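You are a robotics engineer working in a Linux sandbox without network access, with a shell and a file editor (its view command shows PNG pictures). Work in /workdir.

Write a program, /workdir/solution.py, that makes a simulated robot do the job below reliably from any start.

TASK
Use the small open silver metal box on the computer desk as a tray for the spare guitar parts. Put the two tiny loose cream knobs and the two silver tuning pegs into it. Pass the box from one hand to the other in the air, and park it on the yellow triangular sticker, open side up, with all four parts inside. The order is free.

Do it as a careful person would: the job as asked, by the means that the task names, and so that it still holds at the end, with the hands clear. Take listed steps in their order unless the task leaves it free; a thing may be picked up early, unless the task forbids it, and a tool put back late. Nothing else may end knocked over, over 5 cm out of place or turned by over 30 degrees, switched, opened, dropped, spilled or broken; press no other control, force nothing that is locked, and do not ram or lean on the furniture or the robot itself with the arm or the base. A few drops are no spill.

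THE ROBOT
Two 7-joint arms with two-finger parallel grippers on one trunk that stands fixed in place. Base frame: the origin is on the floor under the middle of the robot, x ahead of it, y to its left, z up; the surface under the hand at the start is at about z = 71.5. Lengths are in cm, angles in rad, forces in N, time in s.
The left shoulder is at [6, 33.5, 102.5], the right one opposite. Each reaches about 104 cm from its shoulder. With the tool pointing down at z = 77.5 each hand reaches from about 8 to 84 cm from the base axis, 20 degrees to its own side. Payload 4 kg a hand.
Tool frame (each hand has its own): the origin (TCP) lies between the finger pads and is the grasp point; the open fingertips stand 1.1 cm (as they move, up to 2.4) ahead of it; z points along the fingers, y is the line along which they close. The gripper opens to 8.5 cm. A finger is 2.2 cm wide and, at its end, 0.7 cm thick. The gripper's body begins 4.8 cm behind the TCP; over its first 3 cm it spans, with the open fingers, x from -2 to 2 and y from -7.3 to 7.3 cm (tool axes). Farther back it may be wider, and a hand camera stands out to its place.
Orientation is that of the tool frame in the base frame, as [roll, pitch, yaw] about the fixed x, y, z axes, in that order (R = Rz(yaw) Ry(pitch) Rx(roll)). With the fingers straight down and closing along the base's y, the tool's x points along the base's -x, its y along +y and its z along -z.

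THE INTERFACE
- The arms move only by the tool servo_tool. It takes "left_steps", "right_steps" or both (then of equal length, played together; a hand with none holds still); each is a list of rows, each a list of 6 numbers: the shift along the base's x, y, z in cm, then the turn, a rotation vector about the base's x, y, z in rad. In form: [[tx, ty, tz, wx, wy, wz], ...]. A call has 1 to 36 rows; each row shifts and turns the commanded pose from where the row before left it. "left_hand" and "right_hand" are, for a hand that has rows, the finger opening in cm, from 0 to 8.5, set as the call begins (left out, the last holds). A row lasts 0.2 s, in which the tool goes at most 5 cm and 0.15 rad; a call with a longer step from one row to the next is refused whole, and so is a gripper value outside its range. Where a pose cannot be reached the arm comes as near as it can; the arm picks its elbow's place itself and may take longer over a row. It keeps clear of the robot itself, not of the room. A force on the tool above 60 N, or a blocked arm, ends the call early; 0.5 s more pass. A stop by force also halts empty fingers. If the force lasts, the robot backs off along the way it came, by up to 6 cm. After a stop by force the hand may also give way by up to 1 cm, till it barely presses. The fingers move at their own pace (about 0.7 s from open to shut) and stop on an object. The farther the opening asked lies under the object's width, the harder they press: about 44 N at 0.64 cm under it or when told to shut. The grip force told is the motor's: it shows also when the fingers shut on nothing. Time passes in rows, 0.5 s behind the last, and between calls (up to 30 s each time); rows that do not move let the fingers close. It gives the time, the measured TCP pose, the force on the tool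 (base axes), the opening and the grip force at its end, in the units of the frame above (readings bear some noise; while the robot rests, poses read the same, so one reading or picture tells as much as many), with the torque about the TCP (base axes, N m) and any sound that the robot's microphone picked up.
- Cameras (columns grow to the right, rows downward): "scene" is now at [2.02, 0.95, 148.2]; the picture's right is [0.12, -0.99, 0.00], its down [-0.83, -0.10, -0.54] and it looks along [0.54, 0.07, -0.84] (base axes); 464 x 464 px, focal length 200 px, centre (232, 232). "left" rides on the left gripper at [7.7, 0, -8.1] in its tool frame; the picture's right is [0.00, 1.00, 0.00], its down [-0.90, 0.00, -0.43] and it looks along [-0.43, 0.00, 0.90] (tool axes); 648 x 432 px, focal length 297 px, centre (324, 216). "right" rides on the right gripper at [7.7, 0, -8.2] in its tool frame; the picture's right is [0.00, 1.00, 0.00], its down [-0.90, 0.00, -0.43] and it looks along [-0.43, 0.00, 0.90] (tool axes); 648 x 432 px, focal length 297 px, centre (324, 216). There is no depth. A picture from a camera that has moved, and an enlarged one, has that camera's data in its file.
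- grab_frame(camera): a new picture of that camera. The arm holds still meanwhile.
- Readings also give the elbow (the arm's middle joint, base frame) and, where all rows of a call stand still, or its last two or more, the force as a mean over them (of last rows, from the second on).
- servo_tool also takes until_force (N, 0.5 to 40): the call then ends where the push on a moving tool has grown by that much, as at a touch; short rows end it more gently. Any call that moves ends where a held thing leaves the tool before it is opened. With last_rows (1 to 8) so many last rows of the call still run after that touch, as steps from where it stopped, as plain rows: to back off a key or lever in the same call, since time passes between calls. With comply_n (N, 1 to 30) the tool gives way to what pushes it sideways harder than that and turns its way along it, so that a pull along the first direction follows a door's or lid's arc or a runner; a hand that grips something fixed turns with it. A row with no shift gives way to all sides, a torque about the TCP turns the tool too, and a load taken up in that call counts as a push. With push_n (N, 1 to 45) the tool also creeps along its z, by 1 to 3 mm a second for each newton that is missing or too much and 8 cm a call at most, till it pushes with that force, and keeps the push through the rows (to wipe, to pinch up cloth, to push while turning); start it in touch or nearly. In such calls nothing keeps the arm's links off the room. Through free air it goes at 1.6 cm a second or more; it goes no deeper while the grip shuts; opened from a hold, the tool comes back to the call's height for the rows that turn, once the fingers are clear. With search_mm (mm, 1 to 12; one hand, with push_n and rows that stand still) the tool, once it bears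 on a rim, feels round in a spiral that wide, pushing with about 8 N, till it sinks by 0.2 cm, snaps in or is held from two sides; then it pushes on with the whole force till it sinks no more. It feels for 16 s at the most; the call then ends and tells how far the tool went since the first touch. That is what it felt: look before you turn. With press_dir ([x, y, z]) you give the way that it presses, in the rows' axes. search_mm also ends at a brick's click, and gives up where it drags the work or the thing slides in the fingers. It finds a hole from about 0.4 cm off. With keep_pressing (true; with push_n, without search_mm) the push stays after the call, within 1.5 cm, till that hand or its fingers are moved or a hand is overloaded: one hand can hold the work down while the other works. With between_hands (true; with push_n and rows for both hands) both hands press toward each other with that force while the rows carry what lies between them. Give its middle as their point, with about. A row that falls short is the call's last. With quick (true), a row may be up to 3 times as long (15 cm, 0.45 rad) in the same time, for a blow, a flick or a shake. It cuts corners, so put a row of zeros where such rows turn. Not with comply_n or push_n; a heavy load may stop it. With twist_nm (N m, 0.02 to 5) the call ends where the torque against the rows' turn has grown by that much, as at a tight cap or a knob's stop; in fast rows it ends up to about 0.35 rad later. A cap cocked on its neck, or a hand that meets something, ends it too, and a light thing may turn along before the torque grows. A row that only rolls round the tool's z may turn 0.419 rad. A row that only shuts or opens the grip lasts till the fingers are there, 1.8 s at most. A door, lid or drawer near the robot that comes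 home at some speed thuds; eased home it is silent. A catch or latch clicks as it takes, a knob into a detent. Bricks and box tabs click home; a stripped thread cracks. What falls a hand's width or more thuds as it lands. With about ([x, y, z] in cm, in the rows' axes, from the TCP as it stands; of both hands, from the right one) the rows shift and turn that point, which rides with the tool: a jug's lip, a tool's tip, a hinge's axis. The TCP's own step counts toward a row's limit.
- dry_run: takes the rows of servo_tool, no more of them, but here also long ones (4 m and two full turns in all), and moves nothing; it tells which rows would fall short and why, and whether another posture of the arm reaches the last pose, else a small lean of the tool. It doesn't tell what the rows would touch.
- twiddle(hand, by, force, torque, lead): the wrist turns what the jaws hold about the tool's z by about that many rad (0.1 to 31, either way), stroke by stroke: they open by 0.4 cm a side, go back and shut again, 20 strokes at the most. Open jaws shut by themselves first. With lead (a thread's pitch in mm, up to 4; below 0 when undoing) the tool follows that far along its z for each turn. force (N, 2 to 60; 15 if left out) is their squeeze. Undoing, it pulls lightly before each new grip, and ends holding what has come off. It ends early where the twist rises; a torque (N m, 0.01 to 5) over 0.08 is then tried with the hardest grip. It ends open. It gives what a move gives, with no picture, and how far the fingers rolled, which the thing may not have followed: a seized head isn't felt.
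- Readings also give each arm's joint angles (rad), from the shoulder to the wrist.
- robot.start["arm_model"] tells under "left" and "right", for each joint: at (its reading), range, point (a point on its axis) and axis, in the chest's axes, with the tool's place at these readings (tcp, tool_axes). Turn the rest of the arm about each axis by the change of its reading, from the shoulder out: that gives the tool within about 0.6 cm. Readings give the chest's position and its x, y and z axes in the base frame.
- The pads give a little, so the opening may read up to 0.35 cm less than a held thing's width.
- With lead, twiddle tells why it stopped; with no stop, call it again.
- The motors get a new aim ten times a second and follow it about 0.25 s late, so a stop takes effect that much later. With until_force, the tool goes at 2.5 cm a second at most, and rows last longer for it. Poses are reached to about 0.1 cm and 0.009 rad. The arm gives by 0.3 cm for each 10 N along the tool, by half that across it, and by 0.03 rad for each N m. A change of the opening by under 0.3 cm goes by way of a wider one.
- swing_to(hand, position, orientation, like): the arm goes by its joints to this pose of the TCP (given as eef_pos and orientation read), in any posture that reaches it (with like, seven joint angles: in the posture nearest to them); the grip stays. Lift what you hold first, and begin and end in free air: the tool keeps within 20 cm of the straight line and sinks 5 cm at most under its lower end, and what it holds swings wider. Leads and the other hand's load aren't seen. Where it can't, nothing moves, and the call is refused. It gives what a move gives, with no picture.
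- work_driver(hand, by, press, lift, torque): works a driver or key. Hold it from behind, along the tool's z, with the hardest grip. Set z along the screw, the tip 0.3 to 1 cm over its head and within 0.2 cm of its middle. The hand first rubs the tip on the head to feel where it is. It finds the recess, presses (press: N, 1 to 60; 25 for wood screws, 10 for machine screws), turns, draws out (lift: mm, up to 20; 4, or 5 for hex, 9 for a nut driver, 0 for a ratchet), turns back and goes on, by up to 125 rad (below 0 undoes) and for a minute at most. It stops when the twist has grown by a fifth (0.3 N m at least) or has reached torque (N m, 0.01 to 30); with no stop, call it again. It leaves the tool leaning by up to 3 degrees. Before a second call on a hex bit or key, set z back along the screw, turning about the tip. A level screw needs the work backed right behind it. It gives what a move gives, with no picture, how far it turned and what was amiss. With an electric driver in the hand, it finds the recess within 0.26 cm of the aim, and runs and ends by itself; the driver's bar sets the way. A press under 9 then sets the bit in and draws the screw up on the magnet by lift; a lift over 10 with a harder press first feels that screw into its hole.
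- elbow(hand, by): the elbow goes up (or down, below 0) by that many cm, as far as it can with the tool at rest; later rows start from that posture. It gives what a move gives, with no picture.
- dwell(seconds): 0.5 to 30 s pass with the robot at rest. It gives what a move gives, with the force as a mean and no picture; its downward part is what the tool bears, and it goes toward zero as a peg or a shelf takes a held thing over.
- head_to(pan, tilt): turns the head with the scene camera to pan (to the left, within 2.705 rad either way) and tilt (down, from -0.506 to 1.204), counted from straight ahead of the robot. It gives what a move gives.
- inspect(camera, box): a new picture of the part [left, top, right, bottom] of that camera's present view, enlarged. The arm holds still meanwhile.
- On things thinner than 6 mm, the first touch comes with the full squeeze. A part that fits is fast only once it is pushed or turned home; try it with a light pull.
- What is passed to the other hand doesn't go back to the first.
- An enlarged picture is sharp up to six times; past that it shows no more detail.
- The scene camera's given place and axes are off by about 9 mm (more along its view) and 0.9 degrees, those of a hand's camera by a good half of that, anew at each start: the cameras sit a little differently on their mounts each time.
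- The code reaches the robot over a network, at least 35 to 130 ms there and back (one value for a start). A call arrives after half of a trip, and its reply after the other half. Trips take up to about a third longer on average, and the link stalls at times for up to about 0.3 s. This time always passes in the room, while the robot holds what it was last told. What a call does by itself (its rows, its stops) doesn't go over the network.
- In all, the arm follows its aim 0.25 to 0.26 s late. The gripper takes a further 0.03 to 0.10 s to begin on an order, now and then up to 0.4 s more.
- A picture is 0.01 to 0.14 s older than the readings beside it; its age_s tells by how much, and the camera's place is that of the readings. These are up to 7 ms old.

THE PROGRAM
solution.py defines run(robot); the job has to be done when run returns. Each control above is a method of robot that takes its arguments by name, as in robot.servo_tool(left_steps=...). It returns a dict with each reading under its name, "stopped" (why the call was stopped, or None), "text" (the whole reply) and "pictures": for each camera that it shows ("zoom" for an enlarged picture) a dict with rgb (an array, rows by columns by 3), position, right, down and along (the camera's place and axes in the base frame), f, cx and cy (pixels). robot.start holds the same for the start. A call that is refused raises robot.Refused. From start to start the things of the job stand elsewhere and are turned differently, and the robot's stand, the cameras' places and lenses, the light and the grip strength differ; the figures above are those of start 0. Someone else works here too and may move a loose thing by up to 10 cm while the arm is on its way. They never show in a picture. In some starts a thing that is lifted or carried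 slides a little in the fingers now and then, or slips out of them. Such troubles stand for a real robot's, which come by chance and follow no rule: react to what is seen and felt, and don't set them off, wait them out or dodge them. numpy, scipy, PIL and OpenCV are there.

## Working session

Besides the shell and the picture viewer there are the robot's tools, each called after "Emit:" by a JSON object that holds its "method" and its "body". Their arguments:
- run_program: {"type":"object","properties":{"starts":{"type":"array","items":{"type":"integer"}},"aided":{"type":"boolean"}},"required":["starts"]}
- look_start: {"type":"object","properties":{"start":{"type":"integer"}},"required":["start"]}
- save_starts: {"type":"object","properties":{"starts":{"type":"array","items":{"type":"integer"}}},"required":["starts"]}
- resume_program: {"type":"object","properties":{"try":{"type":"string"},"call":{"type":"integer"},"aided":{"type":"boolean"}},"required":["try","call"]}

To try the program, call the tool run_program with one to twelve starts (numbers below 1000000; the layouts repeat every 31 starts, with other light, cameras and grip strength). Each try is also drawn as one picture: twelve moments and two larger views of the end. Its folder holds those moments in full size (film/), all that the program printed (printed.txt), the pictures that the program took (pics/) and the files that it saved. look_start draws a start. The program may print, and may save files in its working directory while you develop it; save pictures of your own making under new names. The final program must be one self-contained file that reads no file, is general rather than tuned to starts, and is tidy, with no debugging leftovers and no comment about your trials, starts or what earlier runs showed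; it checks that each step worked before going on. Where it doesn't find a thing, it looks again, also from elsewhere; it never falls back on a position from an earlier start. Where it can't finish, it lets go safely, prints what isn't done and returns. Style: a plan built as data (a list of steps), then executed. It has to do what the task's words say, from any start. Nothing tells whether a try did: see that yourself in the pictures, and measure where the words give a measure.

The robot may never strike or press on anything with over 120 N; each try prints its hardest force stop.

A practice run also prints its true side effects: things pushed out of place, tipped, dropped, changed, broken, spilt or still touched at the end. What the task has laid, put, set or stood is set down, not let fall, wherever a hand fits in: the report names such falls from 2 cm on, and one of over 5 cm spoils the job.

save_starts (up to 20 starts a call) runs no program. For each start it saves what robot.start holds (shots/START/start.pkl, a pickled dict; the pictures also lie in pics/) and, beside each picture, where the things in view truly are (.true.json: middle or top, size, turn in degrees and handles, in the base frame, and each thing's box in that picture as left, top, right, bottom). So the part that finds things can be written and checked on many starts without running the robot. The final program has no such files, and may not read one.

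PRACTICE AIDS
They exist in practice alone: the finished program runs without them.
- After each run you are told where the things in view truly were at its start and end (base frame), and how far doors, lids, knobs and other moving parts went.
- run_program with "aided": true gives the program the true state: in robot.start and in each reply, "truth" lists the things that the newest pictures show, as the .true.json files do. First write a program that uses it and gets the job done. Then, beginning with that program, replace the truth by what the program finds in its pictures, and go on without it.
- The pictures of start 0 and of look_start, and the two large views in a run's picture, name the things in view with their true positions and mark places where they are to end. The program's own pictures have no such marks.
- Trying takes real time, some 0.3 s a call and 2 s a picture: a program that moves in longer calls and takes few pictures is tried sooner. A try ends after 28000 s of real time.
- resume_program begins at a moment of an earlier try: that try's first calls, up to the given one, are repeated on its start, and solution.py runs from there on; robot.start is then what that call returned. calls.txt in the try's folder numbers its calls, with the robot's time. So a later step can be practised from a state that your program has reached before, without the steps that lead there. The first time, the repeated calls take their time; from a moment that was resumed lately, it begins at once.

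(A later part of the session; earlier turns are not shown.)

View /tmp/p.png

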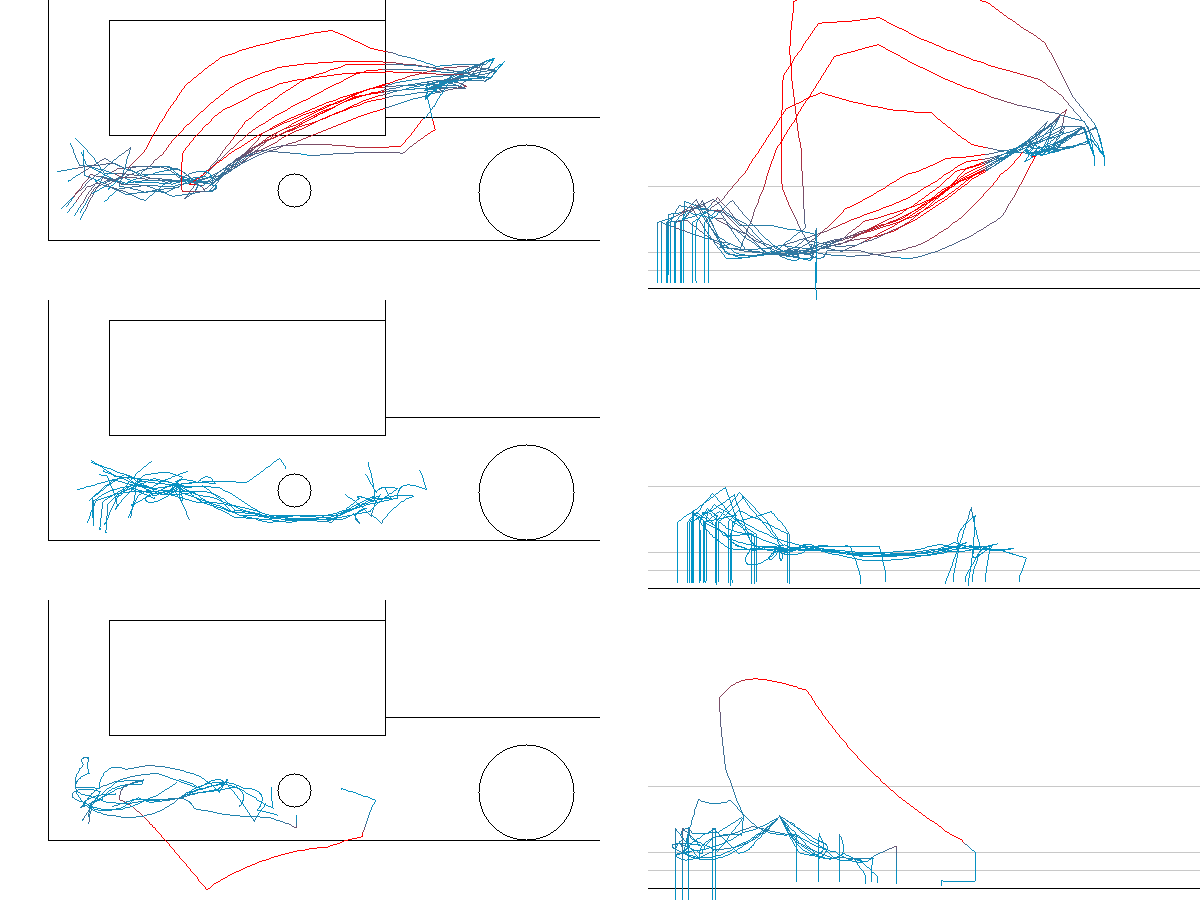

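```bash
cd /workdir; wc -l src/*; cat src/10_head* src/20_world*
```

```text
   113 src/10_head.py
   353 src/20_world.py
    90 src/40_grasps.py
   221 src/45_paths.py
   243 src/50_body.py
   283 src/60_planner.py
   142 src/62_views.py
   128 src/63_fit.py
    95 src/64_find.py
   292 src/65_look.py
   292 src/80_job.py
  2252 total
"""Pass the metal box from hand to hand, park it on the sticker and fill it with the guitar parts.

Lengths are in cm. Poses are 4 x 4 matrices in the base frame. The desk frame has its origin on the
front left corner of the desk top, with x away from the robot and z up.
"""
import copy
import itertools
from collections import Counter
from dataclasses import dataclass, field
from typing import Callable

import cv2
import numpy as np
from scipy import ndimage, sparse
from scipy.optimize import least_squares, minimize
from scipy.sparse.csgraph import dijkstra
from scipy.spatial import cKDTree
from scipy.spatial.transform import Rotation

HANDS = ("left", "right")
OTHER = {"left": "right", "right": "left"}
UP = np.array([0.0, 0.0, 1.0])


class Trouble(Exception):
    """A step did not work; it may be tried again."""


class NotFound(Trouble):
    """A search of the whole desk came to nothing."""


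# ---------------------------------------------------------------- poses

def pose(position=(0, 0, 0), axes=None):
    matrix = np.eye(4)
    matrix[:3, 3] = position
    if axes is not None:
        matrix[:3, :3] = axes
    return matrix


def about_z(degrees):
    return Rotation.from_euler("z", degrees, degrees=True).as_matrix()


def aim(azimuth, tilt, flipped=False):
    """Tool axes with the fingers leaning `tilt` degrees towards `azimuth` and closing level.

    The hand camera is on the lower side, or on the upper side when flipped.
    """
    a, t = np.radians([azimuth, tilt])
    z = np.array([np.sin(t) * np.cos(a), np.sin(t) * np.sin(a), -np.cos(t)])
    y = np.array([-np.sin(a), np.cos(a), 0.0]) * (-1 if flipped else 1)
    return np.column_stack([np.cross(y, z), y, z])


def carry(frames, points):
    """Points given in a frame (or in each of several frames), in the outer frame."""
    points = np.asarray(points, float)
    if frames.ndim == 2:
        return points @ frames[:3, :3].T + frames[:3, 3]
    return points @ frames[:, :3, :3].transpose(0, 2, 1) + frames[:, None, :3, 3]


def shifted(frames, shift):
    moved = np.array(frames, float)
    moved[..., :3, 3] += shift
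    return moved


def backed(frames, distance):
    """Tool poses drawn back along their fingers."""
    return shifted(frames, -distance * frames[..., :3, 2])


def gap(a, b):
    """The shift and the turn (a rotation vector) from pose a to pose b."""
    return b[:3, 3] - a[:3, 3], Rotation.from_matrix(b[:3, :3] @ a[:3, :3].T).as_rotvec()


def along(poses, count):
    """Evenly spaced poses on each of the straight moves through some poses."""
    shares, track = np.linspace(0, 1, count)[:, None], []
    for a, b in zip(poses, poses[1:]):
        shift, turn = gap(a, b)
        track.append(shifted(np.tile(a, (count, 1, 1)), shares * shift))
        track[-1][:, :3, :3] = Rotation.from_rotvec(shares * turn).as_matrix() @ a[:3, :3]
    return np.concatenate(track)


def turned(frame, pivot, axis, degrees):
    return pose(pivot, Rotation.from_rotvec(np.radians(degrees) * axis).as_matrix()) @ shifted(frame, -pivot)


def close(a, b, distance, angle):
    shift, turn = gap(a, b)
    return np.linalg.norm(shift) < distance and np.linalg.norm(turn) < angle


def unit(vectors):
    return vectors / np.maximum(np.linalg.norm(vectors, axis=-1, keepdims=True), 1e-9)


def heading(vector):
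    return np.degrees(np.arctan2(vector[1], vector[0]))


def lean(frame):
    """How far a frame's z is from upright, in degrees."""
    return np.degrees(np.arccos(np.clip(frame[2, 2], -1, 1)))


# ---------------------------------------------------------------- shapes

@dataclass
class Solid:
    """A box, or an upright cylinder, swollen by `pad`."""
    frame: np.ndarray
    half: tuple
    pad: float = 0.0
    round: bool = False

    def within(self, frame):
        return Solid(frame @ self.frame, self.half, self.pad, self.round)


def block(xs, ys, zs, rounding=0.0):
    spans = np.array([xs, ys, zs], float)
    return Solid(pose(spans.mean(1)), tuple(np.diff(spans)[:, 0] / 2 - rounding), rounding)


def drum(x, y, zs, radius, rounding=0.0):
    half = np.array([radius, radius, (zs[1] - zs[0]) / 2]) - rounding
    return Solid(pose((x, y, np.mean(zs))), tuple(half), rounding, round=True)


def rod(a, b, radius):
    a, b = np.array(a, float), np.array(b, float)
    axes = Rotation.align_vectors([b - a], [UP])[0].as_matrix()
    return Solid(pose((a + b) / 2, axes), (0, 0, np.linalg.norm(b - a) / 2), radius)


class Obstacles:
    """Signed distances to a set of solids."""

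    def __init__(self, solids):
        self.solids = list(solids)
        inverse = np.linalg.inv([s.frame for s in self.solids]).astype(np.float32)
        self.axes = inverse[:, :3, :3].transpose(1, 0, 2)
        self.origin = inverse[:, :3, 3].T[:, :, None]
        self.half = np.float32([s.half for s in self.solids]).T[:, :, None]
        self.pad = np.float32([s.pad for s in self.solids])[:, None]
        self.round = np.array([s.round for s in self.solids])

    def distance(self, points):
        flat = np.asarray(points, np.float32).reshape(-1, 3)
        nearest = np.empty(len(flat), np.float32)
        for i in range(0, len(flat), 2000):
            local = np.abs(self.axes @ flat[i:i + 2000].T + self.origin)
            local[0, self.round] = np.hypot(local[0, self.round], local[1, self.round])
            local -= self.half
            local[1, self.round] = -1e3
            outside = np.sqrt((np.maximum(local, 0) ** 2).sum(0))
            nearest[i:i + 2000] = (outside + np.minimum(local.max(0), 0) - self.pad).min(0)
        return nearest.reshape(np.shape(points)[:-1])

    def clearance(self, frames, balls):
        """The least gap of balls (rows of x, y, z, radius) that ride on each of the frames."""
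        return (self.distance(carry(frames, balls[:, :3])) - balls[:, 3]).min(-1)

    def hide(self, points, eye):
        """Which of the points cannot be seen from the eye."""
        ways, lengths = unit(eye - points), np.linalg.norm(eye - points, axis=-1)
        gone, hidden = np.full(lengths.shape, 0.3), np.zeros(lengths.shape, bool)
        for _ in range(40):
            going = ~hidden & (gone < lengths - 4)
            if not going.any():
                break
            room = self.distance(points[going] + gone[going, None] * ways[going])
            hidden[going] = room < 0.05
            gone[going] += np.maximum(room, 0.4)
        return hidden


# The furniture, in the desk frame. The monitor frame lies under the front of the square screen.
DESK_DEPTH, DESK_WIDTH, DESK_HEIGHT = 50.0, 94.0, 71.5
RISER_TOP, FOOT_TOP = 8.5, 9.9
STAND_FOOT = (8.0, -79.7, 8.0)
MONITOR = pose((26.4, -83.4, 0), about_z(-36))
DESK_TOP = block((0, DESK_DEPTH), (-DESK_WIDTH, 0), (-30, 0))
RISER = block((20.5, 52), (-93.5, -56.3), (6.5, RISER_TOP))
MONITOR_FOOT = block((-3.6, 12.6), (5.8, 23.8), (RISER_TOP, FOOT_TOP)).within(MONITOR)
KEY_TOPS = pose((27.1, -33.3, 2.72), Rotation.from_euler("xyz", (0.15, -3.9, 2), degrees=True).as_matrix())
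KEYBOARD = [part.within(KEY_TOPS) for part in (
    block((-9.6, 9.5), (-23, 23), (-4, -0.9)),
    block((-6.4, 2.8), (-20.6, 20.6), (-1, 0)), block((2.8, 5), (-12.5, 20.6), (-1, 0)))]
SUPPORTS = [DESK_TOP, drum(*STAND_FOOT[:2], (0, 1.3), STAND_FOOT[2]), *KEYBOARD, RISER, MONITOR_FOOT]
FURNITURE = SUPPORTS + [
    drum(22.5, -58.5, (0, 7), 1.6),                                     # riser leg
    drum(26, -66, (0, 4), 3),                                           # what lies under the riser
    block((-5.5, -4.2), (8.5, 21), (RISER_TOP, 9.3)).within(MONITOR),   # pen
    block((-0.2, 5), (-3, 33.3), (14.7, 45.2)).within(MONITOR),         # square screen
    block((4.7, 8), (10.8, 18.9), (FOOT_TOP, 15)).within(MONITOR),      # its neck
    block((-6, 8), (18, 26), (27.5, 46.5)).within(MONITOR),             # headphones
    rod((-3.4, 22.3, 28), (-3.9, 22.5, 13), -0.7).within(MONITOR),      # their cord, which gives way
    rod((-3.9, 22.5, 13), (-7.2, 29.4, 7), -0.7).within(MONITOR),
    block((37.5, 44), (-54.5, -12), (0, 32.5)),                         # wide screen
    drum(27.2, -90.5, (RISER_TOP, 19), 3.2),                            # can
    drum(33, -87.5, (RISER_TOP, 15), 2.8),                              # cup
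    block((-3, 3.5), (-80, -77.5), (-6, 4)),                            # clamp
    rod((8, -79.7, 0), (8, -79.7, 32), 1.7),                            # stand
    rod((6.5, -79.7, 32.4), (9.5, -79.7, 32.4), 2.6),                   # hinge
    rod((9, -79.7, 32.4), (9, -47.8, 16.5), 1.3),                       # boom
    rod((9, -60.5, 23), (12, -59.7, 23.5), 1.2),                        # its thumb screw
    rod((9, -47.5, 16.5), (8.4, -45.5, 11), 1.0),                       # microphone clip
    rod((8.2, -42.6, 11.4), (8.2, -38.2, 27.9), 2.8),                   # microphone
    rod((8.3, -43.5, 9), (8.3, -46.5, 5.3), 0.4),                       # loop hanging from it
    block((-120, 70), (9, 90), (-70, 7)),                               # bench on the left
    block((8, 70), (15, 90), (7, 19)),                                  # things on it
    block((3, 70), (-160, -96), (-70, 24)),                             # stack on the right
    block((53, 70), (-160, 90), (-70, 150)),                            # wall
]
CLEAR_GROUND = [block((2, 16.5), (-68, -2), (-1, 0)), block((2, 30), (-68, -58), (-1, 0)),
                block((21, 32), (-79, -58), (RISER_TOP - 1, RISER_TOP))]
TRUNK = [
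    block((-14, 18.5), (-44, 44), (80, 89.6)),
    rod((-2, 0, 0), (-2, 0, 140), 5),
    rod((0, 0, 146), (0, 0, 152), 9),
    rod((6, 33, 90), (6, 33, 101), 5),
    rod((6, -33, 90), (6, -33, 101), 5),
]


def ground(points):
    """The points (desk frame) set onto the highest surface over them on which a thing can lie."""
    points = np.array(points, float) * (1, 1, 0)
    for solid in SUPPORTS:
        normal, top = solid.frame[:3, 2], carry(solid.frame, solid.half[2] * UP)
        on_top = points + ((top - points) @ normal / normal[2])[..., None] * UP
        over = Obstacles([solid]).distance(on_top) < 0.01
        points[over] = on_top[over]
    return points


# The things of the job. Each frame lies under the thing's middle, with x along its length.
BOX_LENGTH, BOX_WIDTH, BOX_HEIGHT, WALL, FLOOR = 12.0, 6.6, 3.6, 0.25, 0.4


def box_walls(thickness):
    x, y, heights = BOX_LENGTH / 2 - WALL, BOX_WIDTH / 2 - WALL, (0, BOX_HEIGHT)
    return ([block((-x - WALL, x + WALL), sorted((s * y, s * (y + thickness))), heights) for s in (-1, 1)]
            + [block(sorted((s * x, s * (x + thickness))), (-y - WALL, y + WALL), heights) for s in (-1, 1)])


BOX_FLOOR, FULL_BOX = (block((-BOX_LENGTH / 2, BOX_LENGTH / 2), (-BOX_WIDTH / 2, BOX_WIDTH / 2), (0, top))
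                       for top in (FLOOR, BOX_HEIGHT))
SHAPES = {
    "box": box_walls(WALL) + [BOX_FLOOR],
    "knob": [drum(0, 0, (0, 0.33), 0.75), drum(0, 0, (0.5, 1.8), 0.54, 0.17)],
    "peg": [block((-2.08, 0.1), (-0.78, 0.78), (0, 0.95), 0.12),    # body
            block((1.0, 2.13), (-0.87, 0.87), (0, 1.73), 0.3),      # button
            rod((-1.93, 0, 1.38), (1.0, 0, 1.38), 0.24),            # shaft
            rod((-1.0, 0, 1.6), (-1.0, 0, 2.71), 0.28)],            # post
}


def ring(count):
    angles = np.linspace(0, 2 * np.pi, count, endpoint=False)
    return np.column_stack([np.cos(angles), np.sin(angles)])


def outline_points(solid):
    """The corners of a block, or points round both ends of a drum, without the swelling."""
    signs = [(*xy, z) for xy in (ring(16) if solid.round else itertools.product((-1, 1), repeat=2)) for z in (-1, 1)]
    return carry(solid.frame, np.unique(np.array(signs) * solid.half, axis=0))


@dataclass(eq=False)
class Thing:
    kind: str
    frame: np.ndarray
    views: list = field(default_factory=list)       # the pictures that show it where it now is

    @property
    def place(self):
        return self.frame[:3, 3]

    def solids(self):
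        return [s.within(self.frame) for s in SHAPES[self.kind]]

    def bulk(self):
        """Its solids, with a box taken as full."""
        return [FULL_BOX.within(self.frame)] if self.kind == "box" else self.solids()

    def balls(self):
        """Balls (rows of x, y, z, radius) that span the thing, in its own frame."""
        if self.kind == "box":
            steps = np.linspace(-1, 1, 5)
            return np.array([(x * BOX_LENGTH / 2, y * BOX_WIDTH / 2, z, 0)
                             for x in steps for y in steps[::2] for z in (0, BOX_HEIGHT)])
        return np.array([(*point, solid.pad) for solid in SHAPES[self.kind]
                         for point in outline_points(solid)[::3 if solid.round else 1]])

    def bottom(self):
        balls = self.balls()
        return (carry(self.frame, balls[:, :3])[:, 2] - balls[:, 3]).min()


# ---------------------------------------------------------------- the hand and the arm

PAD_HALF, PAD_THICK = 1.1, 0.65
HAND_BODY = np.array([
    (0, 0, -27, 5.8), (0, 0, -23, 5.2), (0, 0, -19, 4.7), (0, 0, -16, 4.5), (0, 0, -13.5, 4.4), (0, 0, -11.3, 4.2),
    (0, 1.8, -7.4, 2.7), (0, -1.8, -7.4, 2.7),
    (-4.8, 1.2, -8.9, 0.8), (-4.8, -1.2, -8.9, 0.8), (-4.8, 1.2, -12, 0.8), (-4.8, -1.2, -12, 0.8),
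    (8.3, 0.6, -10.1, 2.2), (8.3, -0.6, -10.1, 2.2), (5.5, 0, -11.5, 1.3),
    (5.8, 2.7, -15.5, 3.1), (5.8, 0, -15.5, 3.1), (5.8, -2.7, -15.5, 3.1)])


def tip_reach(opening):
    """How far the fingertips stand ahead of the TCP."""
    return np.interp(opening, (0, 1.5, 3.5, 5, 6.6, 7.6, 8.5), (2.4, 2.4, 2.3, 2.1, 1.75, 1.45, 1.1))


def finger_balls(opening, fine=True):
    """Both fingers with their links, as balls in the tool frame."""
    tip, inner = tip_reach(opening), opening / 2
    across = np.linspace(-PAD_HALF, PAD_HALF, 5 if fine else 2)
    balls = [(x, inner + y, tip - back, 0) for x in across
             for y, backs in ((0, (0, 0.6, 1.2, 1.9, 2.7)), (PAD_THICK, (0,)), (2 * PAD_THICK, (0.7, 1.3, 2, 2.7, 3.4)))
             for back in (backs if fine else backs[:1])]
    knuckle = np.array([inner + 2.45, tip - 4.9])
    elbow = np.array([np.interp(opening, (0, 3.5, 8.5), (5.6, 6.0, 6.3)), np.interp(opening, (0, 8.5), (-7, -9))])
    for x in (-0.6, 0.6):
        balls += [(x, *(knuckle + share * (elbow - knuckle)), 0.85) for share in (0, 0.25, 0.5, 0.75, 1)]
        balls += [(1.9 * x, inner + 0.8, tip - 4.5, 0.75), (1.9 * x, inner / 2 + 1.0, tip / 2 - 6.3, 0.8)]
    balls = np.array(balls)
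    return np.vstack([balls, balls * (1, -1, 1, 1)])


def hand_balls(opening, fine=True):
    return np.vstack([HAND_BODY, finger_balls(opening, fine)])


class Arm:
    """Kinematics of one arm, from the model that the robot tells."""
    LINKS = ((1, 3, np.linspace(0.45, 0.85, 3), 6.5), (3, 5, np.zeros(1), 8.0),
             (3, 5, np.linspace(0.2, 0.8, 4), 5.8), (3, 5, np.ones(1), 6.5))

    def __init__(self, start, hand):
        model = start["arm_model"][hand]
        chest = pose(start["chest position"], np.array(start["chest axes"]).T)
        self.rest = np.array(model["at"])
        self.low, self.high = np.array(model["range"]).T
        self.points = carry(chest, model["point"])
        self.axes = unit(np.array(model["axis"]) @ chest[:3, :3].T)
        self.tool = chest @ pose(model["tcp"], Rotation.from_matrix(np.array(model["tool_axes"]).T).as_matrix())
        self.cross = np.array([np.cross(np.eye(3), axis) for axis in self.axes])
        tool, points, axes = (v[0] for v in self.forward(np.zeros(7)))
        self.shoulder, self.straight = points[1], tool[:3, :3]
        self.upper, self.lower = points[3, 2] - points[1, 2], points[5, 2] - points[3, 2]
        self.wrist = tool[2, 3] - points[5, 2]
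        self.signs = np.sign(axes.sum(1))

    def forward(self, joints):
        """Tool poses, and a point and the direction of each joint axis, for rows of joint angles."""
        turn = (np.atleast_2d(joints) - self.rest)[:, :, None, None]
        spins = np.eye(3) + np.sin(turn) * self.cross + (1 - np.cos(turn)) * (self.cross @ self.cross)
        link = np.tile(np.eye(4), (len(turn), 1, 1))
        points, axes = np.empty((2, len(turn), 7, 3))
        for j in range(7):
            points[:, j] = link[:, :3, :3] @ self.points[j] + link[:, :3, 3]
            axes[:, j] = link[:, :3, :3] @ self.axes[j]
            link[:, :3, :3] = link[:, :3, :3] @ spins[:, j]
            link[:, :3, 3] = points[:, j] - link[:, :3, :3] @ self.points[j]
        return link @ self.tool, points, axes

    def follow(self, joints, targets, rounds=6):
        """The joint angles nearest to the given ones that reach the targets, and whether they do."""
        joints = np.array(np.atleast_2d(joints), float)
        for _ in range(rounds):
            tools, points, axes = self.forward(joints)
            turn = Rotation.from_matrix(targets[..., :3, :3] @ tools[:, :3, :3].transpose(0, 2, 1)).as_rotvec()
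            error = np.hstack([(targets[..., :3, 3] - tools[:, :3, 3]) / 30, turn])
            rates = np.concatenate([np.cross(axes, tools[:, None, :3, 3] - points) / 30, axes], 2)
            step = rates @ np.linalg.solve(rates.transpose(0, 2, 1) @ rates + 2e-4 * np.eye(6), error[..., None])
            joints += step[..., 0] * np.minimum(1, 0.3 / (np.abs(step).max(1) + 1e-9))
        return joints, np.linalg.norm(error, axis=1) < 2e-3

    def slack(self, joints):
        """How far the joints are from their ends, the elbow from being stretched."""
        low = self.low + (0, 0, 0, 0.15, 0, 0, 0)
        return np.minimum(joints - low, self.high - joints).min(-1)

    def reaches(self, targets):
        span = np.linalg.norm(targets[..., :3, 3] - self.wrist * targets[..., :3, 2] - self.shoulder, axis=-1)
        return (span > 27) & (span < self.upper + self.lower - 0.6)

    def rough_postures(self, targets):
        """Joint angles that nearly reach tool poses, for a range of elbow places and both ways of the wrist."""
        swivels = np.radians(np.arange(-100, 101, 12.5))
        targets = targets[self.reaches(targets)]
        targets, swivel = np.repeat(targets, len(swivels), 0), np.tile(swivels, len(targets))[:, None]
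        line = targets[:, :3, 3] - self.wrist * targets[:, :3, 2] - self.shoulder
        span = np.linalg.norm(line, axis=1, keepdims=True)
        ahead, side = line / span, unit(np.cross(line, UP))
        forth = (self.upper ** 2 - self.lower ** 2 + span ** 2) / (2 * span)
        elbow = forth * ahead + np.sqrt(self.upper ** 2 - forth ** 2) * (
            np.cos(swivel) * np.cross(side, ahead) + np.sin(swivel) * side)
        upper, lower = unit(elbow), unit(line - elbow)
        hinge = unit(np.cross(upper, lower))
        upper_axes, lower_axes = (np.stack([np.cross(hinge, v), hinge, v], 2) for v in (upper, lower))
        hand_axes = lower_axes.transpose(0, 2, 1) @ targets[:, :3, :3] @ self.straight.T
        bend = np.arccos((upper * lower).sum(1))[:, None]
        shoulder = self.ball_joint(upper_axes, self.signs[1])
        joints = self.signs * np.vstack([np.hstack([shoulder, bend, self.ball_joint(hand_axes, way)])
                                         for way in (1, -1)])
        return joints[self.slack(joints) > -0.05]

    def postures(self, target):
        joints = self.rough_postures(target[None])
        if not len(joints):
            return joints
        joints, reached = self.follow(joints, target)
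        return joints[reached & (self.slack(joints) > 0.08)]

    @staticmethod
    def ball_joint(axes, way):
        """The turns about z, y and z that give these axes."""
        return np.column_stack([np.arctan2(way * axes[:, 1, 2], way * axes[:, 0, 2]),
                                way * np.arccos(np.clip(axes[:, 2, 2], -1, 1)),
                                np.arctan2(way * axes[:, 2, 1], -way * axes[:, 2, 0])])

    def link_balls(self, points):
        """Centres and radii of balls that cover the upper arm and the forearm."""
        centres = [points[:, None, a] + shares[:, None] * (points[:, None, b] - points[:, None, a])
                   for a, b, shares, _ in self.LINKS]
        return np.concatenate(centres, 1), np.concatenate([np.full(len(s), r) for _, _, s, r in self.LINKS])

    def gaps(self, joints, balls, obstacles):
        """The tool poses, and the gaps to the obstacles of the links and of balls that ride on the tool."""
        tools, points, _ = self.forward(joints)
        centres, radii = self.link_balls(points)
        return tools, obstacles.distance(centres) - radii, obstacles.distance(carry(tools, balls[:, :3])) - balls[:, 3]

    def clearance(self, joints, balls, obstacles):
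        return np.hstack(self.gaps(joints, balls, obstacles)[1:]).min(1)

    def solids(self, joints, opening):
        """The arm and its hand as an obstacle to the other one."""
        (tool,), (points,), _ = self.forward(joints)
        return [rod(points[1], points[3], 6), rod(points[3], points[5], 5.5)] + hand_solids(tool, opening)


def hand_solids(tool, opening):
    tip, inner = tip_reach(opening), opening / 2
    parts = [rod((0, 0, -31), (0, 0, -24), 5.5), drum(0, 0, (-24, -10), 4.0),
             block((-2.1, 2.1), (-7.4, 7.4), (-10, -5.5)), block((-2, 2), (-inner - 4, inner + 4), (-5.5, tip - 4)),
             block((-5.6, 0), (-1.8, 1.8), (-12.6, -8.2)), block((0, 10), (-1.7, 1.7), (-12.5, -8.2)),
             block((0, 8), (-4.8, 4.8), (-18.2, -13))]
    parts += [block((-PAD_HALF, PAD_HALF), sorted((s * inner, s * (inner + 2 * PAD_THICK))), (tip - 4, tip))
              for s in (-1, 1)]
    return [part.within(tool) for part in parts]
```

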